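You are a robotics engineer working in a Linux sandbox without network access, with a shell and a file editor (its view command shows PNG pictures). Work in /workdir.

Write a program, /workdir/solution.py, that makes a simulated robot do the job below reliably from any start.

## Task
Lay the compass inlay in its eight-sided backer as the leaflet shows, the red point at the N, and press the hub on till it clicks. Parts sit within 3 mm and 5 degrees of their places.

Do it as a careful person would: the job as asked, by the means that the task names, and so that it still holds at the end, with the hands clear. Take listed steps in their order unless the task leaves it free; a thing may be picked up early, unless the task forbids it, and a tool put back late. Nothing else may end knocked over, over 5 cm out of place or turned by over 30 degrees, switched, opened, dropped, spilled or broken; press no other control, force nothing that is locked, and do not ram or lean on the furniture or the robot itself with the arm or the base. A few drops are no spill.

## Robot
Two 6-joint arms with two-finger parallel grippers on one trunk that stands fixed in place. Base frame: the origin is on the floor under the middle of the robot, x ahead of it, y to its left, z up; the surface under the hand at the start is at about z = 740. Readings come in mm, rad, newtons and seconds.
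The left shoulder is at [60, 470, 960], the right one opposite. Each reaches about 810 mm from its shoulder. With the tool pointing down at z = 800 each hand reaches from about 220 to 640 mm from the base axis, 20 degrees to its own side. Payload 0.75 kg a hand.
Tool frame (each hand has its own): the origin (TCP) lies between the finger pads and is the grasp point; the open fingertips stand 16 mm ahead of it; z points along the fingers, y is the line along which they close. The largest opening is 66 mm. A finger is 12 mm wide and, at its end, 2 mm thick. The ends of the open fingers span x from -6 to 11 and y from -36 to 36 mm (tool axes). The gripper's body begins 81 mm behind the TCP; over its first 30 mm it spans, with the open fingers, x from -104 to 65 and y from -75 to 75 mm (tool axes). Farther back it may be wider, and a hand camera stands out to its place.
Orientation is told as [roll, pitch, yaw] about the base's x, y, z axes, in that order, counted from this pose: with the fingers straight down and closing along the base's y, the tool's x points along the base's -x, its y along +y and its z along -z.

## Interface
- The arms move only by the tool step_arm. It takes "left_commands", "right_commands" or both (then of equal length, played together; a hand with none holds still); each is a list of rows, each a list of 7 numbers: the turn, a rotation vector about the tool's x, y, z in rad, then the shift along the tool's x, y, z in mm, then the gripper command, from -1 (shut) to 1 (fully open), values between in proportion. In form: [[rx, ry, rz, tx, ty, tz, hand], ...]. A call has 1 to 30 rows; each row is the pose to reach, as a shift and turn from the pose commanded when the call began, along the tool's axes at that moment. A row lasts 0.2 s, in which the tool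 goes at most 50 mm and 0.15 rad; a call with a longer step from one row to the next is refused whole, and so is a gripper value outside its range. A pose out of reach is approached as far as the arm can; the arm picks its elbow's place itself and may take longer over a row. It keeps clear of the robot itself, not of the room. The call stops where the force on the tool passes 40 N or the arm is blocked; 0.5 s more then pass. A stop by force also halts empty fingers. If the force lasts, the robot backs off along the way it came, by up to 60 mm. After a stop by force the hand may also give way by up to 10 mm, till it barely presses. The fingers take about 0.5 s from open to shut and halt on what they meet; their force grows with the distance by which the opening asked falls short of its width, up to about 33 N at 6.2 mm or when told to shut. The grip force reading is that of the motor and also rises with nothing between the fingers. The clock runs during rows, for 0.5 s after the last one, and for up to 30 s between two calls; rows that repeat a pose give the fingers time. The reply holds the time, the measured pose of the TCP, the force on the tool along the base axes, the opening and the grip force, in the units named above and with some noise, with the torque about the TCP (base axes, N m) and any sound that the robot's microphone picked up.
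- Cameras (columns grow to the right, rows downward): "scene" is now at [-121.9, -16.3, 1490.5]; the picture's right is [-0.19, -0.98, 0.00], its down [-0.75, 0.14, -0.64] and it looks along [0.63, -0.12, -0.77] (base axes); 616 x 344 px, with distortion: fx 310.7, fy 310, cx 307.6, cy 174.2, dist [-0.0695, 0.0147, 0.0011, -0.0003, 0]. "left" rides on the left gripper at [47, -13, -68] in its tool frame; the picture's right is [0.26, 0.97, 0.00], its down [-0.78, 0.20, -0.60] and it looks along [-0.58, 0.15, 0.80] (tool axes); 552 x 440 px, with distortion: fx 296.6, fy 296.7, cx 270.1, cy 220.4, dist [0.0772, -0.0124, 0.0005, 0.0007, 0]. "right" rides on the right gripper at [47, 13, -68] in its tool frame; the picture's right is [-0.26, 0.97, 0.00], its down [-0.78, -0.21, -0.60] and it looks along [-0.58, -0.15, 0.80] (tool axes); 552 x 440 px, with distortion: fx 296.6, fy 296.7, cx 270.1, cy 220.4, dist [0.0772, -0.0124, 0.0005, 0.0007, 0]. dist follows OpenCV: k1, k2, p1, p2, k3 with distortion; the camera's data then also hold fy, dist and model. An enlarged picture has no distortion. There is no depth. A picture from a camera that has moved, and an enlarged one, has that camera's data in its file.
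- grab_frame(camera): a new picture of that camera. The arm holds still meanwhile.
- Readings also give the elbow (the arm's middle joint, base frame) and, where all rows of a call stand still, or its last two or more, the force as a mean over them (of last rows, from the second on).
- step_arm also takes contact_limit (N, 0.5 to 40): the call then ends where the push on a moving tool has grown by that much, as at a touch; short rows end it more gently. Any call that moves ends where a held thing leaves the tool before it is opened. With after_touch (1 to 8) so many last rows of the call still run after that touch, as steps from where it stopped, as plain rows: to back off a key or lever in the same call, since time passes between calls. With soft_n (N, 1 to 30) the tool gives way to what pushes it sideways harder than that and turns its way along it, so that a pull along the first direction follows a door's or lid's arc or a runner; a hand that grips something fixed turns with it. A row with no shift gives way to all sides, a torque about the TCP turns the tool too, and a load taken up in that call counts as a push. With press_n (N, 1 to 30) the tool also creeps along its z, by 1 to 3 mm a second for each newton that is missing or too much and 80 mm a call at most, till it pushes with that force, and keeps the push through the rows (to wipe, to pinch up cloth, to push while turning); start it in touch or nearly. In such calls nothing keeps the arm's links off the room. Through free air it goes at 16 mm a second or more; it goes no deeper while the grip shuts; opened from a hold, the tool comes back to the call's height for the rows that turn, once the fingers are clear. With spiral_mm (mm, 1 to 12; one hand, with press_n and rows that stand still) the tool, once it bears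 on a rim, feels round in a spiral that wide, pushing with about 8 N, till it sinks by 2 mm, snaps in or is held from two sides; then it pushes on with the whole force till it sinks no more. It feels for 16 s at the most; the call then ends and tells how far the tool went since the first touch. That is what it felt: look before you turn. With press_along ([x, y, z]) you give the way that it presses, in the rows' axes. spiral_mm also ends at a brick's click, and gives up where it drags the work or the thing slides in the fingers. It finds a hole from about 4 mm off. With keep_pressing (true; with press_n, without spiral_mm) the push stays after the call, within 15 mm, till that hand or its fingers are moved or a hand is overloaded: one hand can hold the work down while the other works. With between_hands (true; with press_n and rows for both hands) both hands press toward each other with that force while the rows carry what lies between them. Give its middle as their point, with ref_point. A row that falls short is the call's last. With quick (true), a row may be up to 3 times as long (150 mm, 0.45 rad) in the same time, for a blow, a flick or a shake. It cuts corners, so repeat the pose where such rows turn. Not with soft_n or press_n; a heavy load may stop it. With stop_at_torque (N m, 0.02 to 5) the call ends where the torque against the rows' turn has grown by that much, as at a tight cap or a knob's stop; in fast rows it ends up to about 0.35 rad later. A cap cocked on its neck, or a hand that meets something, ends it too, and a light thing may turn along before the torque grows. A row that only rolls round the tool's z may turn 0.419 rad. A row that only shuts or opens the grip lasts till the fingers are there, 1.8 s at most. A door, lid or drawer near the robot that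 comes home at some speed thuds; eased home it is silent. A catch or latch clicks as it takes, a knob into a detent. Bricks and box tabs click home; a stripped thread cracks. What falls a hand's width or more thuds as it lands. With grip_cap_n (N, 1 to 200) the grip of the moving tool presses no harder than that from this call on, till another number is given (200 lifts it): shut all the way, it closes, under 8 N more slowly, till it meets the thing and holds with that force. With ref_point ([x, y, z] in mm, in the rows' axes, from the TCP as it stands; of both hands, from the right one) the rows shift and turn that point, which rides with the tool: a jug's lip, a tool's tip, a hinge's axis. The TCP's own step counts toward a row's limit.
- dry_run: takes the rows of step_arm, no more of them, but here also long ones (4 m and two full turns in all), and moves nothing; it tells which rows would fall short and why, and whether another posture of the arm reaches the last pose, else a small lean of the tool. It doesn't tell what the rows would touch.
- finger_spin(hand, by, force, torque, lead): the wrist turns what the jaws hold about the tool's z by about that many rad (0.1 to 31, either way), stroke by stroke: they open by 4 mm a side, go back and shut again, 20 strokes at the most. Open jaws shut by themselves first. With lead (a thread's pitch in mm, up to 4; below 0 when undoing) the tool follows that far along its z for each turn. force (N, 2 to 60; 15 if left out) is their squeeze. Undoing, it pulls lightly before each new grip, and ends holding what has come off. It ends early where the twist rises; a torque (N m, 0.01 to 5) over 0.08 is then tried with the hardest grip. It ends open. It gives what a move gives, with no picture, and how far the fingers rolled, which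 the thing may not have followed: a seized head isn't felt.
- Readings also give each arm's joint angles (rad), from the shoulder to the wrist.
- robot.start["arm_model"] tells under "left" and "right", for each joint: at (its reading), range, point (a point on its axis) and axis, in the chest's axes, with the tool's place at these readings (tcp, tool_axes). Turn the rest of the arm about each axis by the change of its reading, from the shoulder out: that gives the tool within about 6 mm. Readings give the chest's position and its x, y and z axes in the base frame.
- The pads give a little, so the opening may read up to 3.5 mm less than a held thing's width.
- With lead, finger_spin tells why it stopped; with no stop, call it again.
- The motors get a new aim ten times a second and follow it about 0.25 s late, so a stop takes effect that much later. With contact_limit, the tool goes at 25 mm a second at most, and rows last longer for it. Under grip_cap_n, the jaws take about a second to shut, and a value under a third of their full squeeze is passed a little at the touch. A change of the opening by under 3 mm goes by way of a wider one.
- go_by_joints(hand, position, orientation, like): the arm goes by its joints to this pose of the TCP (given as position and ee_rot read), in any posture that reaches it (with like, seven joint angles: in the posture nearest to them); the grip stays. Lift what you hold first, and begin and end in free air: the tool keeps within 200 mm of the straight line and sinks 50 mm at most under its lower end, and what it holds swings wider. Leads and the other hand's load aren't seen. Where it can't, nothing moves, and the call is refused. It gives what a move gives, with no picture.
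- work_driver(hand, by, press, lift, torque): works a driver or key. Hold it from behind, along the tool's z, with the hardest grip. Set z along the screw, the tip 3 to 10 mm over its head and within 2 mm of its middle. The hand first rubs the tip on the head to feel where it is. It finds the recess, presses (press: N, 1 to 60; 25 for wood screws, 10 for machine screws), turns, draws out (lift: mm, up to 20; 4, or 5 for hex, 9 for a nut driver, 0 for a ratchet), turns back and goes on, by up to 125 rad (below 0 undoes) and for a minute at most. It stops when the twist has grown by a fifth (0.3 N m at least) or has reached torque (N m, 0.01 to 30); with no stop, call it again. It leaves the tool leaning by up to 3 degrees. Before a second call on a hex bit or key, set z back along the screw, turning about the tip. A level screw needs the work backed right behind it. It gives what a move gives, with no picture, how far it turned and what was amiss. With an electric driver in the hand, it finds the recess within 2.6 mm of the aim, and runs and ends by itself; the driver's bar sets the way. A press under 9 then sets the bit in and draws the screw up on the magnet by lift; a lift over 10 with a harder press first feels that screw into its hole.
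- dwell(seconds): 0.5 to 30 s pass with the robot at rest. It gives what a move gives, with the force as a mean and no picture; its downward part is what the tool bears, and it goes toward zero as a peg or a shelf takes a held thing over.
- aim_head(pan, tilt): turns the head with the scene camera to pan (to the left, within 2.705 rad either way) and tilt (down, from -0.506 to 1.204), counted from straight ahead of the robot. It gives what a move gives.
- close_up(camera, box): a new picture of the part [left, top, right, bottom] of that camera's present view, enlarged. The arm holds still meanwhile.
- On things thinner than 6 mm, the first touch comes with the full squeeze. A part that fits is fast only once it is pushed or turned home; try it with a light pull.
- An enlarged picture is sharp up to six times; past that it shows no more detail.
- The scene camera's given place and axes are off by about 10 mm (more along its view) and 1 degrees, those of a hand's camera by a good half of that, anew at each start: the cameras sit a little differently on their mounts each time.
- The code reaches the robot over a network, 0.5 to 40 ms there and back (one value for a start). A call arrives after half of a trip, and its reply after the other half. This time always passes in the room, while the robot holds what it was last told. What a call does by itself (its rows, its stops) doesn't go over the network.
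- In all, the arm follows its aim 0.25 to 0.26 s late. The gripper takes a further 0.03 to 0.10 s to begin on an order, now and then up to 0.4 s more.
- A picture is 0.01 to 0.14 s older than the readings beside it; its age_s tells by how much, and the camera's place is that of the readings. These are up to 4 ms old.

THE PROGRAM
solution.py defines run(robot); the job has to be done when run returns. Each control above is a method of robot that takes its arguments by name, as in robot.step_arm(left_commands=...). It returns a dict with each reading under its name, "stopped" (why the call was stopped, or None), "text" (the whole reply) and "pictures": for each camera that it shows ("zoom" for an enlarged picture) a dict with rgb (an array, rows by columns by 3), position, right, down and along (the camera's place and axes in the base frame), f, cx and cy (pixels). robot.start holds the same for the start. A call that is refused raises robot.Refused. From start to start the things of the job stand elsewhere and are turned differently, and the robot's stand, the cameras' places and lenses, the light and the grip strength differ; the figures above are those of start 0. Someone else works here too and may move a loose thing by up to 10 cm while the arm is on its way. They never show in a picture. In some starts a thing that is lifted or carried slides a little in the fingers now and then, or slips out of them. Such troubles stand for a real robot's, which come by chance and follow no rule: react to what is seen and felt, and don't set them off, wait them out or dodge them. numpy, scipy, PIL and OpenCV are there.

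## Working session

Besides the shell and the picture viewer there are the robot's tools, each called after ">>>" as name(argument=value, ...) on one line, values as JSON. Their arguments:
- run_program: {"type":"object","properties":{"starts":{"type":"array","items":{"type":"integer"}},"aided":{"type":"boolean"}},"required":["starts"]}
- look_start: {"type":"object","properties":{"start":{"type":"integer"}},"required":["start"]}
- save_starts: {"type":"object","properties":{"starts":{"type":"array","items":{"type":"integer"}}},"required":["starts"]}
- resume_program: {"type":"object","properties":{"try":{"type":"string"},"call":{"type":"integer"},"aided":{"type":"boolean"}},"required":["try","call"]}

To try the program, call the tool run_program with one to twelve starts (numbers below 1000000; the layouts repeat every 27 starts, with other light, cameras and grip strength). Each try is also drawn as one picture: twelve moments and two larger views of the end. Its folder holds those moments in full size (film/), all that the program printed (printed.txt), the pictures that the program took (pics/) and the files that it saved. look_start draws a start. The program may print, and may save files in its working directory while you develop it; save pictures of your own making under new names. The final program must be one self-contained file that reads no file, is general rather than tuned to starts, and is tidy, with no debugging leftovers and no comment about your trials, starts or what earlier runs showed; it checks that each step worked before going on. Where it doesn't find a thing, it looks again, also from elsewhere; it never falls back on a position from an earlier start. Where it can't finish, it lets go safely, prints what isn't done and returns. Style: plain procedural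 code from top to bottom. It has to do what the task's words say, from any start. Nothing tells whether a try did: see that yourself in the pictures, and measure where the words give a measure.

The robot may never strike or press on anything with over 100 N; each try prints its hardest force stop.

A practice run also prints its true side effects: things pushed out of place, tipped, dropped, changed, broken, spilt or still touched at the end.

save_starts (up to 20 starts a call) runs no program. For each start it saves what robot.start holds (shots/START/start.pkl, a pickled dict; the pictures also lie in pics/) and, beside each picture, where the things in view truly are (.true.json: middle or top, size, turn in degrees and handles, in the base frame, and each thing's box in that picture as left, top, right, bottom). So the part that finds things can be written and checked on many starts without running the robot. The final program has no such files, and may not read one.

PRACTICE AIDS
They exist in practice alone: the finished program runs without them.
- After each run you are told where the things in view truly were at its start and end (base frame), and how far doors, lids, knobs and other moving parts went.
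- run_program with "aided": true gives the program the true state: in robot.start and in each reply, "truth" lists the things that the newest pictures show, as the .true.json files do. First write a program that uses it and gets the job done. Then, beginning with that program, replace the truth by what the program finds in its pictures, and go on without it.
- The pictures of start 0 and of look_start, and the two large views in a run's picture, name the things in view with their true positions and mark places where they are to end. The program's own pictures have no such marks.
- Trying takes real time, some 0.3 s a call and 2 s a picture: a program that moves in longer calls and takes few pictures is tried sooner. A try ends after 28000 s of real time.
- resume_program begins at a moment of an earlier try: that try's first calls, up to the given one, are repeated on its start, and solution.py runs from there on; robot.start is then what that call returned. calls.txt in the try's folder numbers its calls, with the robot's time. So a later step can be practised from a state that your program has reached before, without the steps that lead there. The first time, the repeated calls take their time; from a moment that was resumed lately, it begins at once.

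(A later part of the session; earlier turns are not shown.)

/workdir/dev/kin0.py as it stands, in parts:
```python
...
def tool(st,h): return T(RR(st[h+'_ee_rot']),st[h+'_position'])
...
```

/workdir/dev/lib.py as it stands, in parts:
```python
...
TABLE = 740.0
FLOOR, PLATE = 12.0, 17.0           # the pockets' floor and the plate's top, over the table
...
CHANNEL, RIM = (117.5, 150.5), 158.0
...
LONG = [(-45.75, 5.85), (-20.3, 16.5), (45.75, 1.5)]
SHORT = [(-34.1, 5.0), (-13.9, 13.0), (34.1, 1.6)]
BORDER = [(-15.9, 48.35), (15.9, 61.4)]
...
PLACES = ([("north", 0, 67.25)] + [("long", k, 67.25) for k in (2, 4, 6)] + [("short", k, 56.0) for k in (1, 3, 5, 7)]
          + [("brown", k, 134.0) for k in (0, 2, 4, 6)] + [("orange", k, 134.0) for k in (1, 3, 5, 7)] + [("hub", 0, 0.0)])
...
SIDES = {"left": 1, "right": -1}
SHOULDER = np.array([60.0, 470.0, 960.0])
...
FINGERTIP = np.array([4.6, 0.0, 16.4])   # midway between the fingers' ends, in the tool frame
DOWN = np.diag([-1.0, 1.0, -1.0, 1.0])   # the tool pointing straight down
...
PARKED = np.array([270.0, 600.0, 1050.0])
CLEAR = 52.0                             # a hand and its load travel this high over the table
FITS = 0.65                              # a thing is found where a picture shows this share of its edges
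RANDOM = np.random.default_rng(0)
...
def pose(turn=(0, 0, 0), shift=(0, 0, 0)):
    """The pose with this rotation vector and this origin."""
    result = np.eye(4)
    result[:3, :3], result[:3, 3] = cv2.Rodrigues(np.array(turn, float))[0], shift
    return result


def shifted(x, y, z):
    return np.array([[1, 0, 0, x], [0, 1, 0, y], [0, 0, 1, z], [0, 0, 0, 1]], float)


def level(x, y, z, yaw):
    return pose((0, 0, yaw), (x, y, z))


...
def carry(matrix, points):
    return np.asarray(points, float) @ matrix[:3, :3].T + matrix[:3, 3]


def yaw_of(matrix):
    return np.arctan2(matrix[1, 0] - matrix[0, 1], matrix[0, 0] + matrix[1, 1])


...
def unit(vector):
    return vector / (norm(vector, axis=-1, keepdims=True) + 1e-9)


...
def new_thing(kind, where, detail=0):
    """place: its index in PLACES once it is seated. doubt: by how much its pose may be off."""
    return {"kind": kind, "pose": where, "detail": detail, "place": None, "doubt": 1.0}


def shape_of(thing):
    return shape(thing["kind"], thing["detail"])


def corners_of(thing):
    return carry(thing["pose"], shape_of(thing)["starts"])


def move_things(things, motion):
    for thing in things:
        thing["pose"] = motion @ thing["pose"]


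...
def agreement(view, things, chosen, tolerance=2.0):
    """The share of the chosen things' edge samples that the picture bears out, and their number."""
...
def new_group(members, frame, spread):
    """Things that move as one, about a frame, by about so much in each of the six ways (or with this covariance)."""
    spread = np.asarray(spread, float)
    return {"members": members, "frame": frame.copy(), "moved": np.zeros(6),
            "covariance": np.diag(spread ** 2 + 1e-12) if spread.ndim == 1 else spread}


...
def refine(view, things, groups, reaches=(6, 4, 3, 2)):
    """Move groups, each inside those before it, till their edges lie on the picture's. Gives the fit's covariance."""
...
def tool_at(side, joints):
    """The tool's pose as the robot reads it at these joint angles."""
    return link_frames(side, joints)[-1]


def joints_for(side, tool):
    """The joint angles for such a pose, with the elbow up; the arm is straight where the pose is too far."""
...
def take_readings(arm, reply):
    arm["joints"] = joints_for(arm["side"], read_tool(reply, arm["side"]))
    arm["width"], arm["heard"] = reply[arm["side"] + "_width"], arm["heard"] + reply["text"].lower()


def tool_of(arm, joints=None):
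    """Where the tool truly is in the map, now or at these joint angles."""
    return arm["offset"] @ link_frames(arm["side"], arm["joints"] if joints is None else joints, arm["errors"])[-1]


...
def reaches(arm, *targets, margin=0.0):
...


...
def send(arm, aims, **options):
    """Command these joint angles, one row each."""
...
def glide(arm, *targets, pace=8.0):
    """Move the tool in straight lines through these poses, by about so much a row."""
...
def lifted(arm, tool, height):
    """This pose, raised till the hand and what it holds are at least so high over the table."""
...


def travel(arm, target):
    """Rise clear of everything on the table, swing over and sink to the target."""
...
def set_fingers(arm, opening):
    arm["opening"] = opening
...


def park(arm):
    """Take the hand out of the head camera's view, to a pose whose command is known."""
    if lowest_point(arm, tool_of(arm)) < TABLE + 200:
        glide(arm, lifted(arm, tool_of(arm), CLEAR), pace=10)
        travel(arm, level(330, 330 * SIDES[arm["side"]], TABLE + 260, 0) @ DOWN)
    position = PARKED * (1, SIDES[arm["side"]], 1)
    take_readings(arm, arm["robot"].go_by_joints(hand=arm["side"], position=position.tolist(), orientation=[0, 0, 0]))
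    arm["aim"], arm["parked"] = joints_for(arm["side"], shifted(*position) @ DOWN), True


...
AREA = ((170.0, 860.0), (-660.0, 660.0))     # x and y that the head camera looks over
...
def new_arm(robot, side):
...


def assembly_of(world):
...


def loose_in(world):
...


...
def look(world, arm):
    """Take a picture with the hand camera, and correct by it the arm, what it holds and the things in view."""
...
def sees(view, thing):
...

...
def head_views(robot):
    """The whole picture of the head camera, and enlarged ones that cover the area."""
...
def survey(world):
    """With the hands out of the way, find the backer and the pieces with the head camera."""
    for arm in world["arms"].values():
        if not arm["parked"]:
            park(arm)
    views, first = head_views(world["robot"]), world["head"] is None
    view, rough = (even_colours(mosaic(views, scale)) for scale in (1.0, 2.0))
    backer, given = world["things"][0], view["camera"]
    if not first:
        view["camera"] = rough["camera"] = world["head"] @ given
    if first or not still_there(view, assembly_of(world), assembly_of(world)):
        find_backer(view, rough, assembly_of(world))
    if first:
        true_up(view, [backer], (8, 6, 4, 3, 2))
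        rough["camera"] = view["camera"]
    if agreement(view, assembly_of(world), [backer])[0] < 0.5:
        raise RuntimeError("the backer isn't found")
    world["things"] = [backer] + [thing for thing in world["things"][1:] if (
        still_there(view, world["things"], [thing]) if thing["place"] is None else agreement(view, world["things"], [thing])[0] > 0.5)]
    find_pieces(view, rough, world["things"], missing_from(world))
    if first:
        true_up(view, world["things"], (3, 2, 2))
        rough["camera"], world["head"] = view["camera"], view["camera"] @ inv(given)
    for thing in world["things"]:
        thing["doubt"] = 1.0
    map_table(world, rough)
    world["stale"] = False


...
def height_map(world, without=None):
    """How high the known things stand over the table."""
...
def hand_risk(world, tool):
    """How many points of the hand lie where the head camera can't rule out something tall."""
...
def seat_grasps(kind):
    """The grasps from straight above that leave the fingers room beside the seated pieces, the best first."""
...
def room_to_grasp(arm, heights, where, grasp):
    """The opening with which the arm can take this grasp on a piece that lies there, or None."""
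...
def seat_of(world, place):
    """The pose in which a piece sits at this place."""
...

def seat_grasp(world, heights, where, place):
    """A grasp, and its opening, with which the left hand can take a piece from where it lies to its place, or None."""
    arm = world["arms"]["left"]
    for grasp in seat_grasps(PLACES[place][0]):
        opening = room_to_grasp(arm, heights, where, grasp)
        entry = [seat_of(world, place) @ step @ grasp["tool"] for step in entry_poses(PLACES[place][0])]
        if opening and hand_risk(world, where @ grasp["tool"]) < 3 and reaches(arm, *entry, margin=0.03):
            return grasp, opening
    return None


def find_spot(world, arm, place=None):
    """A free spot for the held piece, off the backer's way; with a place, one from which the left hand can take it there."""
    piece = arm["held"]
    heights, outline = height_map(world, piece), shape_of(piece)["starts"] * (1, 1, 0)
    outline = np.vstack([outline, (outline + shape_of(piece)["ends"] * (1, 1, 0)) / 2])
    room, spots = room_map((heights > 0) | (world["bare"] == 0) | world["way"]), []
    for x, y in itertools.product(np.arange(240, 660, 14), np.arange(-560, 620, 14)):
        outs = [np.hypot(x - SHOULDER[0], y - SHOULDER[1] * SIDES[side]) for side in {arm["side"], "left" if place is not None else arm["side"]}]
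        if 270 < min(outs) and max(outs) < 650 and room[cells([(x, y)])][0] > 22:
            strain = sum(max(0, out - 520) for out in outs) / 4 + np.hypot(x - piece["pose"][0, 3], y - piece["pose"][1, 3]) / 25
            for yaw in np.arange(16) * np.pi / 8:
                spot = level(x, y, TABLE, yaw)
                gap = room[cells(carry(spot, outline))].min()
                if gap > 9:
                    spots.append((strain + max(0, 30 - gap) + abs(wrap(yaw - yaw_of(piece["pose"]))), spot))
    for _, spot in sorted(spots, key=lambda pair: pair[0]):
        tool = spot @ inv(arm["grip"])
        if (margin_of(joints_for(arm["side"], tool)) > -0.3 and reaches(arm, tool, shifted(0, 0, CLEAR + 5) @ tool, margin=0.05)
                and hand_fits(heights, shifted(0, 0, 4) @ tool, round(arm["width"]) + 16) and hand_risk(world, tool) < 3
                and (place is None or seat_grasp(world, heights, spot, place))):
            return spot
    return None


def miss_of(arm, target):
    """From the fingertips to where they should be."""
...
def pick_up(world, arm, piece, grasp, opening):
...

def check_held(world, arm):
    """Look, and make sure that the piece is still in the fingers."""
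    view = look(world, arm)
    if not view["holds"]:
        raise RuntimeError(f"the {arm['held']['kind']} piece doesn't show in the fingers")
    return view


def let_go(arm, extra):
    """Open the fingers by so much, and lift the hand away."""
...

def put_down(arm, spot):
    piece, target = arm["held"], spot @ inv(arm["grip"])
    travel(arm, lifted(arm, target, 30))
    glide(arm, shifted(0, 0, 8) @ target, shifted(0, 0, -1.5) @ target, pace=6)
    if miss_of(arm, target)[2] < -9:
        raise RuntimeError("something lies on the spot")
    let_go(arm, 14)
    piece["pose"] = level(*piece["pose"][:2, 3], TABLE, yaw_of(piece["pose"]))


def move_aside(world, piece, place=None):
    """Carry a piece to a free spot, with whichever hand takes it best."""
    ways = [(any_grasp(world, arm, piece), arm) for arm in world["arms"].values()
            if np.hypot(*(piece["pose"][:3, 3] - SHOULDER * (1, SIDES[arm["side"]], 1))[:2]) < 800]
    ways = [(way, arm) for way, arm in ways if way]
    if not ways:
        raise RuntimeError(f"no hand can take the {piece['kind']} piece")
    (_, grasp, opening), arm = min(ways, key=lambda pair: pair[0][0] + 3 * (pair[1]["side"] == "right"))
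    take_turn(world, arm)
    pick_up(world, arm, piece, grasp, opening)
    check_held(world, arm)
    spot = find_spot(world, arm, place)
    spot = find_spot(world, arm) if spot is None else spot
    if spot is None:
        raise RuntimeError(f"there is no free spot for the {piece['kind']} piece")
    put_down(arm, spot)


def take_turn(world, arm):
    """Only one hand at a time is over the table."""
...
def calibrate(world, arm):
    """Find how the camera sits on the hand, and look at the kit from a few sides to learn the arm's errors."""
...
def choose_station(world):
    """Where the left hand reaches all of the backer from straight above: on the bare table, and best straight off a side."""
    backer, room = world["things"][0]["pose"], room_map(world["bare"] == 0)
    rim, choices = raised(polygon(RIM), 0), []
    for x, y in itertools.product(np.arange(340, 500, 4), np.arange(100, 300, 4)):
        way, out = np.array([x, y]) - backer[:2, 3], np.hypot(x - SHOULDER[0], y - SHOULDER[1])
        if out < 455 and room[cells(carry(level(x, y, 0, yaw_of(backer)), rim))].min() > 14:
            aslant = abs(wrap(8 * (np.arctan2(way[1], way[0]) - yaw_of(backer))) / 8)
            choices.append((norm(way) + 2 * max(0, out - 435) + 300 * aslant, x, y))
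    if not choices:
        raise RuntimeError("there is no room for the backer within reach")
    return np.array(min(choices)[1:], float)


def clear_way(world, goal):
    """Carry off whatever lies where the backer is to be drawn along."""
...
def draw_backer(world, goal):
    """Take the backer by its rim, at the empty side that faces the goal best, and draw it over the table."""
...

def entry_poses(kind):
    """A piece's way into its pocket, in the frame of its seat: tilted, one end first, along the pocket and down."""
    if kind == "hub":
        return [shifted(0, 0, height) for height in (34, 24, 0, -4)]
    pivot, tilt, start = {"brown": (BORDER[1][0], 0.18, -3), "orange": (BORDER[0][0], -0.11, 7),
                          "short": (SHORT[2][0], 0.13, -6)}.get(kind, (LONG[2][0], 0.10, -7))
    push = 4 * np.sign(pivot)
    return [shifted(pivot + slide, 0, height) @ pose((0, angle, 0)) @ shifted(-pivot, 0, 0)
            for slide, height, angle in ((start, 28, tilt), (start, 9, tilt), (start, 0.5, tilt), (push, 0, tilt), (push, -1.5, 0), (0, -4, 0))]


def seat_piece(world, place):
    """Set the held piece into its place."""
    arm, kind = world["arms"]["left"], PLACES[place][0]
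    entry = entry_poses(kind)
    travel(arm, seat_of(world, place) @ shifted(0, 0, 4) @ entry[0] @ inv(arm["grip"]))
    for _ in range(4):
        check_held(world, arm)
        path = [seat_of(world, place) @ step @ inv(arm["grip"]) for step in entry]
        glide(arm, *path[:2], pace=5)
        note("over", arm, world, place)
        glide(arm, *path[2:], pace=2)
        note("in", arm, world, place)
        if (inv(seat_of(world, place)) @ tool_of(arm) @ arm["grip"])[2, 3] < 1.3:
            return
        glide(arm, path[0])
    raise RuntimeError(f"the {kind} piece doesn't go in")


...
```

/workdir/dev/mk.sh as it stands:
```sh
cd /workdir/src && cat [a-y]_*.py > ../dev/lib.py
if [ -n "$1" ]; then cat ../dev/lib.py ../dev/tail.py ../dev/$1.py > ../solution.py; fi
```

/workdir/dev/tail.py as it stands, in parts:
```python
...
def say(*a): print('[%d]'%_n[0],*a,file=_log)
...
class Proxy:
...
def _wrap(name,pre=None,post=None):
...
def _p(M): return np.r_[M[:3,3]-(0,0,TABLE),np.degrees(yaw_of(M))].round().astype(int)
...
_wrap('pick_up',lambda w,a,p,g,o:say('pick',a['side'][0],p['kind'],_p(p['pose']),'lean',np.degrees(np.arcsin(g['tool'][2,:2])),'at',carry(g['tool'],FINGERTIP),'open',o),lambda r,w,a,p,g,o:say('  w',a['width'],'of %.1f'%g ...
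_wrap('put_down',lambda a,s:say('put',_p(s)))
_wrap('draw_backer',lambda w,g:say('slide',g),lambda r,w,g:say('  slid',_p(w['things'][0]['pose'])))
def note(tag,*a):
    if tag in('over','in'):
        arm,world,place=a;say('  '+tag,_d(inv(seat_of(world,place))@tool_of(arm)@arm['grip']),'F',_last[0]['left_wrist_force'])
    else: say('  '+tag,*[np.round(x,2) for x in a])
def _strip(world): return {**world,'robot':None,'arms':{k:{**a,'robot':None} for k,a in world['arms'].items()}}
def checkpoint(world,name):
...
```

```bash
cd /workdir; cat runs/017_start1/log.txt | cut -c1-200
```

```text
[103] pick l hub [408 392   0   0] lean [0. 0.] at [ 0.   0.  21.5] open 59.0
[105]   look l found 8  off [-0.2  0.1 -0.1] [0.  0.1 0.3]
[108]   w 36.2 of 37.4
[109]   held [0.9]
[109]   look l found 6  off [ 0.  -0.   0.1] [-0.  -0.3 -0.1] held True w 36.2 chg [ 0.  -0.3 -0.  -0.5 -0.1 -0.2]
[111]   held [0.8 0.6 0.5]
[111]   look l found 2  off [0.1 0.  0. ] [ 0.1 -0.5 -0.1] held True w 36.2 chg [-0.2  0.   0.   0.1 -0.1  0. ]
[111] grip [  0.3 179.5   0.3   3.1  -0.1  37. ] [ 0.2  0.3  0.  -0.4  0.2 36.1]
[112] cmd 20
[112]   in [ 0.1  0.3 -0.   0.1 -0.1 19.3] F [0.3, -0.5, 0.8]
[113] cmd 10
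[113]   in [ 0.1  0.3 -0.  -0.5  0.6  9. ] F [1.7, 0.2, 2.2]
[114] cmd 7
[114]   in [ 0.   0.1 -0.  -0.2  0.3  6.5] F [1.2, -0.5, 1.4]
[115] cmd 4
[115]   in [ 0.   0.3 -0.  -0.3  0.6  3.6] F [1.1, 0.3, 0.4]
[116] cmd 1
[116]   in [ 0.1  0.3 -0.  -0.   0.6  0.7] F [0.1, 0.4, 1.2]
[117] REPLY step_arm None ['heard: snap']
[117] cmd -2
[117]   in [-0.1  0.1  0.1  0.5  0.1 -1.3] F [0.3, -0.5, 6.5]
[118] cmd -6
[118]   in [-0.1  0.   0.2  0.6  0.1 -1.4] F [-2.6, 3.7, 16.4]
[119] cmd -10
[119]   in [ 0.  -0.1  0.2  0.9  0.1 -1.5] F [-6.1, 5.9, 21.9]
[120] cmd -15
[120]   in [-0.3 -0.1  0.1  1.3  0.  -2.5] F [-8.8, 11.0, 27.2]
[121] cmd -20
[121]   in [-0.2 -0.7  0.3  2.7  0.1 -5.8] F [-9.0, 9.4, 26.9]
[122] cmd -25
[122]   in [ -0.5  -0.7   0.1   4.4   0.1 -11.6] F [-10.0, 9.5, 28.4]
[123] cmd -30
[123]   in [ -0.6  -0.8   0.4   5.6   0.  -18.7] F [-3.9, 6.1, 21.5]
[124]   held [0.4 0.6 0.6]
[124]   look l found 1  off [ 0.1 -0.  -0.1] [-0.1 -0.3  0.1] held True w 35.7 chg [-0.2 -6.  -0.   0.2 -0.2 13.5]
[125] REPLY step_arm None ['heard: pop']
[125] cmd -20
[125]   in [-0.5 -0.8 -0.7  4.7 -0.2 -4.3] F [-11.3, 11.3, 27.8]
[126] cmd -10
[126]   in [-0.5 -0.4 -0.3  4.3 -0.1 -4.2] F [0.3, 2.1, 14.7]
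[127] cmd 0
[127]   in [-0.2 -0.4  0.1  3.6  0.1 -0.1] F [5.8, -4.0, -3.3]
[128] cmd 4
[128]   in [-0.1 -0.4  0.1  2.7  0.6  5.3] F [4.1, -1.9, -2.3]
[129] cmd 8
[129]   in [ 0.2  0.2 -0.  -1.2  0.3  7.7] F [1.3, -1.7, -1.8]
[130] cmd 12
[130]   in [ 0.2  0.2 -0.1 -1.1  0.7 10.9] F [-1.0, -0.4, -2.7]
[131] cmd 16
[131]   in [ 0.2  0.2 -0.1 -1.   0.6 15. ] F [-0.4, 0.3, -1.6]
[132]   held [0.7 0.7 0.6]
[132]   look l found 1  off [ 0.1 -0.1 -0. ] [ 0.2 -0.1 -0.1] held True w 36.0 chg [ 0.2 -0.3 -0.  -1.4  0.1  2. ]
[132] t: 296.1
left_position: [396.2, 175.4, 788.7]
left_ee_rot: [0.022, 0.114, -0.012]
left_wrist_force: [-0.4, 0.3, -1.6]
left_ft_torque: [-0.09, -0.05, 0.02]
left_width: 36.0
left_grip_force: 23.9
left_joint angles: [0.695, 0.637, 0.0, 1.571, 0.063, 1.037, 0.646]
left_elbow: [234.4, 325.0, 1164.4]
right_position: [269.2, -599.8, 1046.4]
right_ee_rot: [0.009, 0.009, -0.002]
right_wrist_force: [-0.6, -0.7, -0.1]
right_ft_torque: [0.03, 0.02, 0.01]
right_width: 66.3
right_grip_force: 0.1
right_joint angles: [-0.557, -0.363, 0.0, 1.986, 0.002, 1.532, -0.555]
right_elbow: [17.3, -445.3, 1262.5]
left joints allow a turn about the tool's z of: [3.665, -2.269]
chest position: [0.0, 0.0, 960.0]
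chest axes: [[1.0, 0.0, 0.0], [0.0, 1.0, 0.0], [0.0, 0.0, 1.0]]
head pan, tilt: [-0.002, 0.799]
[146] survey 17 backer [390 163   0   0] missing ['hub'] 65s
```

```bash
cd /workdir; python3 - <<'E'
s=open('src/g_handling.py').read()
a=s.index('def seat_grasp(');b=s.index('def find_spot(')
s=s[:a]+'''def entry_poses(kind):
    """A piece's way into its pocket, in the frame of its seat: tilted, one end first, along the pocket and down."""
    if kind == "hub":
        return [shifted(0, 0, height) for height in (34, 24, 3, -4)]
    pivot, tilt, start = {"brown": (BORDER[1][0], 0.16, -3), "orange": (BORDER[0][0], -0.11, 7),
                          "short": (SHORT[2][0], 0.13, -6)}.get(kind, (LONG[2][0], 0.10, -7))
    push = 4 * np.sign(pivot)
    return [shifted(pivot + slide, 0, height) @ pose((0, angle, 0)) @ shifted(-pivot, 0, 0)
            for slide, height, angle in ((start, 28, tilt), (start, 9, tilt), (start, 0.5, tilt), (push, 0, tilt), (push, -1.5, 0), (0, -4, 0))]


def grasps_for(world, place):
    """The seat grasps with which the left hand reaches this place."""
    kind, seat = PLACES[place][0], seat_of(world, place)
    return [grasp for grasp in seat_grasps(kind)
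            if reaches(world["arms"]["left"], *[seat @ step @ grasp["tool"] for step in entry_poses(kind)], margin=0.03)]


def seat_grasp(world, heights, where, grasps):
    """The first of these grasps that the left hand can take on a piece that lies there, with its opening, or None."""
    for grasp in grasps:
        opening = room_to_grasp(world["arms"]["left"], heights, where, grasp)
        if opening and hand_risk(world, where @ grasp["tool"]) < 3:
            return grasp, opening
    return None


'''+s[b:]
s=s.replace('''def find_spot(world, arm, place=None):
    """A free spot for the held piece, off the backer's way; with a place, one from which the left hand can take it there."""''','''def find_spot(world, arm, grasps=()):
    """A free spot for the held piece, off the backer's way; with grasps, one where the left hand can take one of them."""''')
s=s.replace('''"left" if place is not None else arm["side"]''','''"left" if grasps else arm["side"]''')
s=s.replace('''(place is None or seat_grasp(world, heights, spot, place))''','''(not grasps or seat_grasp(world, heights, spot, grasps))''')
s=s.replace('''def move_aside(world, piece, place=None):''','''def move_aside(world, piece, grasps=()):''')
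s=s.replace('''    check_held(world, arm)
    spot = find_spot(world, arm, place)
    spot = find_spot(world, arm) if spot is None else spot
    if spot is None:
        raise RuntimeError(f"there is no free spot for the {piece['kind']} piece")
    put_down(arm, spot)
''','''    check_held(world, arm)
    put_down(world, arm, grasps)
''')
s=s.replace('''def put_down(arm, spot):
    piece, target = arm["held"], spot @ inv(arm["grip"])
''','''def put_down(world, arm, grasps=()):
    piece, spot = arm["held"], find_spot(world, arm, grasps)
    spot = find_spot(world, arm) if spot is None else spot
    if spot is None:
        raise RuntimeError(f"there is no free spot for the {piece['kind']} piece")
    note("put", spot[:2, 3], np.degrees(yaw_of(spot)))
    target = spot @ inv(arm["grip"])
''')
open('src/g_handling.py','w').write(s)

s=open('src/h_job.py').read()
a=s.index('def entry_poses')
s=s[:a]+'''def push_backer(world, goal):
    """Push the backer towards a goal with two fingertips, at the side that faces away from it."""
    arm, backer = world["arms"]["left"], world["things"][0]
    way = np.r_[goal - backer["pose"][:2, 3], 0]
    side = max((level(0, 0, 0, k * np.pi / 4) for k in range(8)), key=lambda turn: (backer["pose"] @ turn)[:3, 0] @ way)
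    ahead, across = (backer["pose"] @ side)[:3, :2].T
    way = (way @ ahead) * (ahead + np.clip((way @ across) / (way @ ahead), -0.15, 0.15) * across)
    contact = side @ pose((0, -0.25, 0), (-RIM - 14, 0, 10)) @ DOWN @ shifted(*-FINGERTIP)
    take_turn(world, arm)
    arm["opening"] = 66.0
    travel(arm, lifted(arm, backer["pose"] @ contact, CLEAR))
    if not sees(look(world, arm), backer):
        raise RuntimeError("the backer isn't where it was")
    target = backer["pose"] @ contact
    glide(arm, shifted(0, 0, 25) @ target, target, pace=6)
    if norm(miss_of(arm, target)) > 4:
        raise RuntimeError("the fingers don't get down at the backer's rim")
    world["stale"] = True
    glide(arm, shifted(*(way + 20 * unit(way) + (0, 0, 3))) @ target, pace=7)
    moved = -miss_of(arm, target) * (1, 1, 0) - 9 * ahead
    note("pushed", miss_of(arm, target), way)
    move_things(assembly_of(world), shifted(*moved))
    glide(arm, shifted(*(moved - 6 * ahead)) @ target, pace=5)
    glide(arm, lifted(arm, tool_of(arm), CLEAR))


def seat_piece(world, place):
    """Set the held piece into its place."""
    arm, kind = world["arms"]["left"], PLACES[place][0]
    entry = entry_poses(kind)
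    travel(arm, seat_of(world, place) @ shifted(0, 0, 4) @ entry[0] @ inv(arm["grip"]))
    for _ in range(4):
        if not sees(check_held(world, arm), world["things"][0]):
            raise RuntimeError("the backer isn't where it was")
        path = [seat_of(world, place) @ step @ inv(arm["grip"]) for step in entry]
        glide(arm, *path[:2], pace=5)
        note("over", arm, world, place)
        glide(arm, *path[2:], pace=2)
        note("in", arm, world, place)
        if (inv(seat_of(world, place)) @ tool_of(arm) @ arm["grip"])[2, 3] < (4 if kind == "hub" else 1.3):
            return
        glide(arm, path[0])
    raise RuntimeError(f"the {kind} piece doesn't go in")


def note(*args):
    pass


def clicked(world):
    """Whether the hub has been heard to click on, and not to come off again."""
    heard = world["arms"]["left"]["heard"]
    return max(heard.rfind("snap"), heard.rfind("click")) > heard.rfind("pop")


def press_hub(world, place):
    """Press the held hub down, harder step by step, till it clicks."""
    arm = world["arms"]["left"]
    home = seat_of(world, place) @ inv(arm["grip"])
    for depth in (7, 10, 14):
        if not clicked(world):
            glide(arm, shifted(0, 0, -depth) @ home, pace=2)
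            note("in", arm, world, place)
    if not clicked(world):
        raise RuntimeError("the hub doesn't click")


def check_seat(world, piece, place):
    """Look whether a piece sits in its place; note it as seated if so, else where it lies."""
    arm = world["arms"]["left"]
    piece.update(pose=seat_of(world, place), place=place, detail=PLATE - FLOOR)
    world["things"][0]["doubt"] = 2.0
    view = look(world, arm)
    seat = seat_of(world, place)
    group = new_group([piece], seat, (0.05, 0.05, 0.02 * (piece["kind"] != "hub"), 2, 2, 3))
    refine(view, world["things"], [group], (8, 6, 4, 3, 2))
    off = carry(inv(seat), corners_of(piece)) - shape_of(piece)["starts"]
    off = off[shape_of(piece)["starts"][:, 2] > 10]
    share = agreement(view, world["things"], [piece])
    note("check", off[:, 2].max(), off[:, 2].min(), abs(off[:, :2]).max(), share)
    if share[0] > FITS and off[:, 2].max() < 2.5 and abs(off[:, :2]).max() < 2.5:
        piece["pose"] = seat
        return True
    piece.update(place=None, detail=0)
    return False


def take_for(world, place):
    """Pick up a piece for this place with the left hand; false if one had to be brought within its reach first."""
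    arm, kind, grasps = world["arms"]["left"], PLACES[place][0], grasps_for(world, place)
    pieces = sorted((piece for piece in loose_in(world) if piece["kind"] == kind), key=lambda piece: norm(piece["pose"][:3, 3] - SHOULDER))
    if not pieces:
        raise RuntimeError(f"no {kind} piece is found")
    heights = height_map(world)
    for piece in pieces:
        way = seat_grasp(world, heights, piece["pose"], grasps)
        if way:
            take_turn(world, arm)
            pick_up(world, arm, piece, *way)
            return True
    move_aside(world, pieces[world["troubles"] // 2 % len(pieces)], grasps)
    return False


def lay(world, place):
    """Seat the held piece, let go and make sure of it."""
    arm = world["arms"]["left"]
    piece = arm["held"]
    seat_piece(world, place)
    if piece["kind"] == "hub":
        press_hub(world, place)
    let_go(arm, 6.5)
    if not check_seat(world, piece, place):
        raise RuntimeError(f"the {piece['kind']} piece doesn't sit in its place")


def empty_places(world):
    return [place for place in range(len(PLACES)) if place not in [thing["place"] for thing in world["things"]]]


def bring_backer(world):
    """Draw the backer to where the left hand reaches all of it."""
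    goal = choose_station(world)
    clear_way(world, goal)
    draw_backer(world, goal)
    world["way"][:] = False


def next_step(world):
    """Do the next thing that there is to do; false once all is done."""
    backer, places = world["things"][0], empty_places(world)
    unready = [arm for arm in world["arms"].values() if len(arm["sightings"]) < 3]
    if world["stale"]:
        survey(world)
    elif unready:
        calibrate(world, unready[-1])
    elif not all(grasps_for(world, place) for place in places):
        bring_backer(world)
    elif places:
        if take_for(world, places[0]):
            lay(world, places[0])
            world["stale"] |= len(places) == 1
    elif norm(backer["pose"][:2, 3] - world["home"]) > 30:
        push_backer(world, world["home"] - 10 * unit(world["home"] - backer["pose"][:2, 3]))
    else:
        return False
    return True


def make_safe(world):
    """After a trouble: rise, put down what a hand still holds, and leave the table to be surveyed anew."""
    world["stale"] = True
    for arm in world["arms"].values():
        if arm["parked"]:
            continue
        send(arm, [arm["aim"]] * 2)
        if arm["held"] and arm["width"] < 8:
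            arm["held"]["pose"], arm["held"] = tool_of(arm) @ arm["grip"], None
        if not arm["held"] and arm["opening"] == 0:
            set_fingers(arm, min(66, arm["width"] + 8))
        glide(arm, lifted(arm, tool_of(arm), CLEAR + 10))
        if arm["held"]:
            go_to(arm, tool_at(arm["side"], arm["joints"]))
            look(world, arm)
            put_down(world, arm)
        park(arm)


def run(robot):
    world = {"robot": robot, "arms": {side: new_arm(robot, side) for side in SIDES}, "head": None, "stale": True, "troubles": 0,
             "things": [new_thing("backer", shifted(0, 0, TABLE))], "way": np.zeros(np.ptp(AREA, axis=1).astype(int), bool)}
    fewest, steps, safe = len(PLACES), 0, True
    while world["troubles"] < 10 and steps < 60:
        try:
            if not safe:
                make_safe(world)
                safe = True
            if not next_step(world):
                print("The inlay is laid, and the hub has clicked on.")
                return
        except (RuntimeError, robot.Refused) as trouble:
            print("Trouble:", trouble)
            note("TROUBLE " + str(trouble))
            world["troubles"], safe = world["troubles"] + 1, False
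        steps += 1
        if len(empty_places(world)) < fewest:
            fewest, steps, world["troubles"] = len(empty_places(world)), 0, 0
    make_safe(world)
    print("Not done:", [PLACES[place][0] for place in empty_places(world)])
'''
s=s.replace("if out < 455 and","if out < 442 and").replace("norm(way) + 2 * max(0, out - 435) + 300 * aslant","norm(way) + 300 * aslant")
open('src/h_job.py','w').write(s)

s=open('src/c_arm.py').read()
a=s.index('    position = PARKED')
s=s[:a]+'''    go_to(arm, shifted(*PARKED * (1, SIDES[arm["side"]], 1)) @ DOWN)
    arm["parked"] = True


'''
s=s.replace('''def park(arm):
    """Take the hand out of the head camera's view, to a pose whose command is known."""''','''def go_to(arm, tool):
    """Command a pose as the robot reads it, whatever was commanded before."""
    arm["aim"], angles = joints_for(arm["side"], tool), Rotation.from_matrix((tool @ DOWN)[:3, :3]).as_euler("xyz")
    take_readings(arm, arm["robot"].go_by_joints(hand=arm["side"], position=tool[:3, 3].tolist(), orientation=angles.tolist(),
                                                 like=np.insert(arm["aim"], 2, 0).tolist()))


def park(arm):
    """Take the hand out of the head camera's view."""''')
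open('src/c_arm.py','w').write(s)

s=open('src/f_world.py').read()
s=s.replace('''    views, first = head_views(world["robot"]), world["head"] is None
''','''    first = world["head"] is None
    if first:
        pan, tilt = (0, 0.8) + RANDOM.uniform(-0.1, 0.1, 2) * (world["troubles"] > 0)
        world["robot"].aim_head(pan=pan, tilt=tilt)
    views = head_views(world["robot"])
''')
s=s.replace('''view["camera"] @ inv(given)
''','''view["camera"] @ inv(given)
        world["home"] = backer["pose"][:2, 3].copy()
''')
open('src/f_world.py','w').write(s)
t=open('dev/tail.py').read()
t=t.replace("_wrap('put_down',lambda a,s:say('put',_p(s)))\n","")
t=t.replace("    else: say('  '+tag","    elif tag.startswith('TROUBLE'): say('!!',tag)\n    else: say('  '+tag")
t+='''
_wrap('lay',None,lambda r,w,p:checkpoint(w,str(p+1)))
_run=run
def run(robot):
    try: _run(Proxy(robot))
    except Exception: say(traceback.format_exc());print(traceback.format_exc()[-300:])
    say('END %.0fs'%(time.time()-_t0))
'''
open('dev/tail.py','w').write(t)
E
echo > dev/main0.py; sh dev/mk.sh main0; python3 -m pyflakes solution.py 2>/dev/null | head; grep -n "joint angles" runs/017_start1/log.txt; python3 - <<'E'
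import sys;sys.path.insert(0,'/workdir/dev')
from lib import *
print(joints_for('right',pose(Rotation.from_euler('xyz',[0.009,0.009,-0.002]).as_rotvec(),[269.2,-599.8,1046.4])@DOWN))
print(joints_for('left',pose(Rotation.from_euler('xyz',[0.022,0.114,-0.012]).as_rotvec(),[396.2,175.4,788.7])@DOWN))
E
```

```text
60:left_joint angles: [0.695, 0.637, 0.0, 1.571, 0.063, 1.037, 0.646]
68:right_joint angles: [-0.557, -0.363, 0.0, 1.986, 0.002, 1.532, -0.555]
[-0.55767812 -0.3632456   1.98572977  0.00290061  1.53150211 -0.55576952]
[0.69509673 0.63695192 1.57194278 0.06364416 1.03601264 0.64656533]
```

>>> run_program(starts=[1,0,2])

```text
start 1: the program ran to its end; ended at 1477 s after 684 calls; force stops 0; side effects: none; picture: runs/018_start1/film.png
truly, at the start (base frame, mm): north point middle [568.0, 206.0, 751.0], turned -93.0 degrees; long point middle [644.0, 281.0, 751.0], turned -95.0 degrees; long point middle [624.0, 346.0, 751.0], turned -87.0 degrees; long point middle [653.0, 457.0, 751.0], turned -161.0 degrees; short point middle [428.0, 230.0, 751.0], turned -94.0 degrees; short point middle [505.0, 346.0, 751.0], turned -121.0 degrees; short point middle [329.0, 240.0, 751.0], turned 163.0 degrees; short point middle [519.0, 438.0, 751.0], turned -112.0 degrees; brown border piece middle [470.0, -223.0, 751.0], turned 7.0 degrees; orange border piece middle [621.0, -240.0, 751.0], turned -2.0 degrees; brown border piece middle [320.0, -125.0, 751.0], turned -52.0 degrees; orange border piece middle [375.0, -411.0, 751.0], turned 174.0 degrees; brown border piece middle [472.0, -279.0, 751.0], turned 1.0 degrees; orange border piece middle [319.0, -262.0, 751.0], turned 176.0 degrees; brown border piece middle [659.0, -374.0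, 751.0], turned -71.0 degrees; orange border piece middle [569.0, -445.0, 751.0], turned 77.0 degrees
truly, at the end (base frame, mm): north point middle [458.0, 183.0, 763.0], turned -91.0 degrees; long point middle [390.0, 116.0, 763.0], turned 179.0 degrees; long point middle [392.0, 252.0, 763.0], turned -1.0 degrees; long point middle [323.0, 185.0, 763.0], turned 89.0 degrees; short point middle [351.0, 145.0, 763.0], turned 134.0 degrees; short point middle [430.0, 144.0, 763.0], turned -136.0 degrees; short point middle [431.0, 223.0, 763.0], turned -46.0 degrees; short point middle [353.0, 224.0, 763.0], turned 44.0 degrees; brown border piece middle [394.0, 318.0, 763.0], turned -1.0 degrees; orange border piece middle [298.0, 280.0, 763.0], turned 44.0 degrees; brown border piece middle [525.0, 181.0, 763.0], turned -91.0 degrees; orange border piece middle [375.0, -411.0, 751.0], turned 174.0 degrees; brown border piece middle [257.0, 185.0, 763.0], turned 89.0 degrees; orange border piece middle [488.0, 276.0, 763.0], turned -46.0 degrees; brown border piece middle [389.0, 50.0, 763.0], turned 179.0 degrees; orange border piece middle [569.0, -445.0, 751.0], turned 77.0 degrees
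Trouble: the short piece isn't where it was
Trouble: the orange piece doesn't sit in its place
Trouble: the orange piece doesn't sit in its place
Trouble: the orange piece doesn't sit in its place
Trouble: the orange piece doesn't sit in its place
Trouble: the orange piece doesn't sit in its place
Trouble: the orange piece doesn't sit in its place
Trouble: the orange piece doesn't sit in its place
Trouble: the orange piece doesn't sit in its place
Trouble: the orange piece doesn't sit in its place
Trouble: the orange piece doesn't sit in its place
Not done: ['orange', 'orange', 'orange', 'hub']

start 0: the program ran to its end; ended at 641 s after 286 calls; force stops 0; side effects: none; picture: runs/018_start0/film.png
truly, at the start (base frame, mm): north point middle [675.0, 211.0, 751.0], turned -83.0 degrees; long point middle [564.0, 268.0, 751.0], turned -93.0 degrees; long point middle [745.0, 279.0, 751.0], turned -95.0 degrees; long point middle [560.0, 447.0, 751.0], turned -107.0 degrees; short point middle [456.0, 222.0, 751.0], turned -113.0 degrees; short point middle [507.0, 319.0, 751.0], turned 92.0 degrees; short point middle [350.0, 299.0, 751.0], turned -4.0 degrees; short point middle [456.0, 415.0, 751.0], turned -94.0 degrees; brown border piece middle [455.0, -208.0, 751.0], turned 167.0 degrees; orange border piece middle [715.0, -280.0, 751.0], turned -2.0 degrees; brown border piece middle [492.0, -368.0, 751.0], turned -1.0 degrees; orange border piece middle [639.0, -431.0, 751.0], turned 31.0 degrees; brown border piece middle [405.0, -283.0, 751.0], turned 11.0 degrees; orange border piece middle [654.0, -202.0, 751.0], turned -8.0 degrees; brown border piece middle [657.0, -342.0, 751.0], turned 3.0 degrees; orange border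 piece middle [336.0, -387.0, 751.0], turned -161.0 degrees
truly, at the end (base frame, mm): north point middle [458.0, 173.0, 763.0], turned -90.0 degrees; long point middle [323.0, 174.0, 763.0], turned 90.0 degrees; long point middle [390.0, 106.0, 763.0], turned 180.0 degrees; long point middle [391.0, 241.0, 763.0], turned 0.0 degrees; short point middle [557.0, 366.0, 751.0], turned -136.0 degrees; short point middle [476.0, 494.0, 751.0], turned 134.0 degrees; short point middle [392.0, 467.0, 751.0], turned -23.0 degrees; short point middle [456.0, 415.0, 751.0], turned -94.0 degrees; brown border piece middle [455.0, -208.0, 751.0], turned 167.0 degrees; orange border piece middle [715.0, -280.0, 751.0], turned -2.0 degrees; brown border piece middle [492.0, -368.0, 751.0], turned -1.0 degrees; orange border piece middle [639.0, -431.0, 751.0], turned 31.0 degrees; brown border piece middle [405.0, -283.0, 751.0], turned 11.0 degrees; orange border piece middle [654.0, -202.0, 751.0], turned -8.0 degrees; brown border piece middle [657.0, -342.0, 751.0], turned 3.0 degrees; orange border piece middle [336.0, -387.0, 751.0], turned -161.0 degrees
Trouble: the long piece doesn't sit in its place
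Trouble: no hand can take the long piece
Trouble: no hand can take the long piece
Trouble: no hand can take the long piece
Trouble: no hand can take the long piece
Trouble: no hand can take the long piece
Trouble: no hand can take the long piece
Trouble: no hand can take the long piece
Trouble: no hand can take the long piece
Trouble: no hand can take the long piece
Not done: ['long', 'short', 'short', 'short', 'short', 'brown', 'brown', 'brown', 'brown', 'orange', 'orange', 'orange', 'orange', 'hub']

start 2: the program ran to its end; ended at 998 s after 465 calls; force stops 0; side effects: none; picture: runs/018_start2/film.png
truly, at the start (base frame, mm): north point middle [625.0, 220.0, 751.0], turned -78.0 degrees; long point middle [585.0, 282.0, 751.0], turned -92.0 degrees; long point middle [724.0, 310.0, 751.0], turned -63.0 degrees; long point middle [530.0, 404.0, 751.0], turned -94.0 degrees; short point middle [506.0, 190.0, 751.0], turned -86.0 degrees; short point middle [414.0, 294.0, 751.0], turned 174.0 degrees; short point middle [486.0, 282.0, 751.0], turned -111.0 degrees; short point middle [330.0, 317.0, 751.0], turned -59.0 degrees; brown border piece middle [316.0, -49.0, 751.0], turned -86.0 degrees; orange border piece middle [669.0, -275.0, 751.0], turned 5.0 degrees; brown border piece middle [508.0, -269.0, 751.0], turned -5.0 degrees; orange border piece middle [546.0, -449.0, 751.0], turned 93.0 degrees; brown border piece middle [289.0, -219.0, 751.0], turned 112.0 degrees; orange border piece middle [614.0, -191.0, 751.0], turned 2.0 degrees; brown border piece middle [706.0, -388.0, 751.0], turned -97.0 degrees; orange border piece middle [325.0, -343.0, 751.0], turned -31.0 degrees
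truly, at the end (base frame, mm): north point middle [460.0, 185.0, 763.0], turned -91.0 degrees; long point middle [395.0, 255.0, 763.0], turned -1.0 degrees; long point middle [392.0, 120.0, 763.0], turned 179.0 degrees; long point middle [327.0, 189.0, 763.0], turned 89.0 degrees; short point middle [352.0, 149.0, 763.0], turned 133.0 degrees; short point middle [355.0, 227.0, 763.0], turned 44.0 degrees; short point middle [432.0, 147.0, 763.0], turned -136.0 degrees; short point middle [434.0, 226.0, 763.0], turned -46.0 degrees; brown border piece middle [527.0, 183.0, 763.0], turned -91.0 degrees; orange border piece middle [669.0, -275.0, 751.0], turned 5.0 degrees; brown border piece middle [259.0, 189.0, 763.0], turned 89.0 degrees; orange border piece middle [546.0, -449.0, 751.0], turned 93.0 degrees; brown border piece middle [398.0, 321.0, 763.0], turned -2.0 degrees; orange border piece middle [614.0, -191.0, 751.0], turned 2.0 degrees; brown border piece middle [706.0, -388.0, 751.0], turned -97.0 degrees; orange border piece middle [325.0, -343.0, 751.0], turned -31.0 degrees
Trouble: the left arm was stopped: stopped in row 7 (left hand): the held thing left the tool; the commanded pose is now the measured one
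Trouble: no hand can take the brown piece
Trouble: no hand can take the brown piece
Trouble: no hand can take the brown piece
Trouble: no hand can take the brown piece
Trouble: no hand can take the brown piece
Trouble: no hand can take the brown piece
Trouble: no hand can take the brown piece
Trouble: no hand can take the brown piece
Trouble: no hand can take the brown piece
Trouble: no hand can take the brown piece
Not done: ['brown', 'orange', 'orange', 'orange', 'orange', 'hub']
```

```bash
cd /workdir; cat > dev/sum.sh <<'E'
# brief log: sh dev/sum.sh RUN [from] [to]
grep -v "look.*[0-9.] *\]$" runs/$1/log.txt | grep -v "  held \[" | awk -F'[][]' -v a=${2:-0} -v b=${3:-99999} '$2>=a && $2<=b' | sed -e 's/look \(.\) found \([0-9]*\).*held/L\2 held/' -e 's/  */ /g' | cut -c1-150
E
sh dev/sum.sh 018_start1 380 520; echo; sh dev/sum.sh 018_start0 130 200; echo;  sh dev/sum.sh 018_start2 320 400
```

```text
[380] w 31.0 of 31.8
[381] put [268. -42.] 180.0
[389] pick l orange [268 -42 0 180] lean [0. 0.] at [ 0. 0. 11.6] open 54.0
[395] w 30.7 of 31.8
[399] over [ 0.2 -6.4 0. 7. 1.2 9.7] F [0.7, 0.0, 1.0]
[400] in [-0.3 -0.3 -0.1 0.2 -1.6 0.6] F [-5.1, 1.5, 8.8]
[403] check 1.08 0.83 2.4 [ 0.9 189. ]
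[403] == checkpoint 13 777s
[407] pick r orange [ 616 -253 -1 87] lean [7. 0.] at [0. 0. 9.] open 54.0
[413] w 30.7 of 31.8
[414] put [296. -28.] 67.5
[422] pick l orange [296 -29 0 67] lean [0. 0.] at [ 0. 0. 11.6] open 54.0
[429] w 30.8 of 31.8
[432] over [-0. -6.6 -0.2 8.6 -0.3 9.9] F [0.8, -0.9, 0.6]
[433] in [ 0.1 0. -0.6 0.2 -0.5 0.3] F [-0.7, 1.6, 12.4]
[436] check 3.63 0.57 3.36 [ 0.9 191. ]
[436] !! TROUBLE the orange piece doesn't sit in its place
[450] survey 18 backer [389 173 0 -1] missing [] 857s
[450] pick l orange [297 269 12 134] lean [0. 0.] at [ 0. 0. 11.6] open 54.0
[456] w 31.3 of 31.8
[459] over [-0. -6.4 0.3 8.1 0.2 10.1] F [0.8, -0.2, 0.5]
[460] in [ 0.1 0.2 -0.4 0.4 -0.7 0.2] F [-3.2, 2.7, 13.5]
[463] check 3.7 0.64 3.59 [ 0.9 177. ]
[463] !! TROUBLE the orange piece doesn't sit in its place
[477] survey 18 backer [389 173 0 -1] missing [] 939s
[477] pick l orange [297 268 12 133] lean [0. 0.] at [ 0. 0. 11.6] open 54.0
[483] w 31.1 of 31.8
[486] over [ 0. -6.7 -0. 7.7 -0.4 9.9] F [1.6, -1.5, 0.8]
[487] in [ 0. 0.1 -0.3 0.2 -0.6 -0.1] F [-2.5, 3.1, 11.5]
[490] check 3.49 1.17 3.54 [ 0.9 186. ]
[490] !! TROUBLE the orange piece doesn't sit in its place
[504] survey 18 backer [389 173 0 -1] missing [] 979s
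[504] pick l orange [297 268 12 134] lean [0. 0.] at [ 0. 0. 11.6] open 54.0
[510] w 31.3 of 31.8
[513] over [-0. -6.6 0.2 8.5 0.8 10.2] F [1.1, -0.3, 0.5]
[514] in [ 0.1 0.2 -0.3 0.2 -0.2 -0.7] F [-0.9, 0.7, 8.4]
[517] check 4.32 0.8 0.7 [ 0.8 187. ]
[517] !! TROUBLE the orange piece doesn't sit in its place

[130] w 29.3 of 30.1
[134] over [-0.2 5.6 -0.1 -7.2 0.2 14.1] F [0.3, -0.6, 0.8]
[135] in [-0.2 -0.2 -0.1 0.7 -0.8 -0.8] F [2.5, -1.3, 1.8]
[138] check 0.7 -1.11 0.97 [ 1. 401.]
[138] == checkpoint 1 281s
[138] pick l long [562 458 0 -16] lean [0. 0.] at [-8. 0. 11.6] open 52.0
[143] w 28.5 of 30.1
[147] over [ 0.3 5.8 -0.3 -6.9 0.8 12.2] F [0.4, -1.3, 1.3]
[148] in [ 0.1 -0.2 -0. 0.8 -0.5 -1.4] F [-7.2, 5.0, 11.8]
[151] check 2.23 -1.73 0.69 [ 0.9 359. ]
[151] == checkpoint 2 308s
[163] survey 18 backer [397 183 0 1] missing [] 319s
[163] pick l long [561 321 0 135] lean [0. 0.] at [-8. 0. 11.6] open 52.0
[169] w 28.2 of 30.1
[173] over [-0. 5.5 -0.1 -6. 0.1 12.9] F [1.1, -0.2, 1.0]
[174] in [-0.2 0.2 0. 0.3 0.8 -1.7] F [-5.1, 4.9, 10.3]
[177] check 0.47 -1.29 0.19 [ 1. 339.]
[177] == checkpoint 3 350s
[177] pick l long [750 294 -1 -4] lean [28. 0.] at [-20. 0. 7.2] open 55.0
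[182] w 31.5 of 32.9
[183] put [576. 476.] 45.0
[187] pick l long [576 476 0 45] lean [0. 0.] at [-8. 0. 11.6] open 52.0
[192] w 29.4 of 30.1
[196] over [-0. 5.8 0.1 -7.4 -0. 13.1] F [0.6, -0.8, 0.9]
[197] in [ 0.1 -0.2 0.2 0.3 0.7 -1.2] F [1.6, -1.6, 1.8]
[200] check 2.95 -2.08 1.4 [ 1. 407.]
[200] !! TROUBLE the long piece doesn't sit in its place

[322] w 30.7 of 31.8
[323] put [268. -28.] 180.0
[331] pick l brown [ 267 -29 0 -180] lean [0. 0.] at [ 0. 15. 11.6] open 54.0
[337] w 31.3 of 31.8
[341] over [ 0.1 9. 0.2 -1.8 -0. 9.6] F [1.0, -0.5, 1.6]
[343] in [-0.3 0.2 -0.3 -0.5 -2.5 -0.5] F [-6.1, 1.9, 13.8]
[346] check 2.33 -1.85 1.73 [ 0.9 198. ]
[346] == checkpoint 10 654s
[349] pick r brown [ 515 -278 -3 85] lean [0. 0.] at [0. 0. 9.6] open 54.0
[355] w 30.8 of 31.8
[356] put [296. -14.] 45.0
[364] pick l brown [296 -14 0 45] lean [0. 0.] at [ -0. -15. 11.6] open 54.0
[370] w 31.1 of 31.8
[374] over [-0.3 8.8 0.1 -2.1 -0.6 9.5] F [0.5, -0.4, 1.2]
[376] in [ 0.2 0. 0.2 -0.1 0.7 -0.2] F [-4.1, 5.7, 19.0]
[379] check 0.25 -0.36 0.74 [ 1. 118.]
[379] == checkpoint 11 711s
[379] !! TROUBLE no hand can take the brown piece
[393] survey 18 backer [400 180 0 -2] missing [] 729s
[393] !! TROUBLE no hand can take the brown piece
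```

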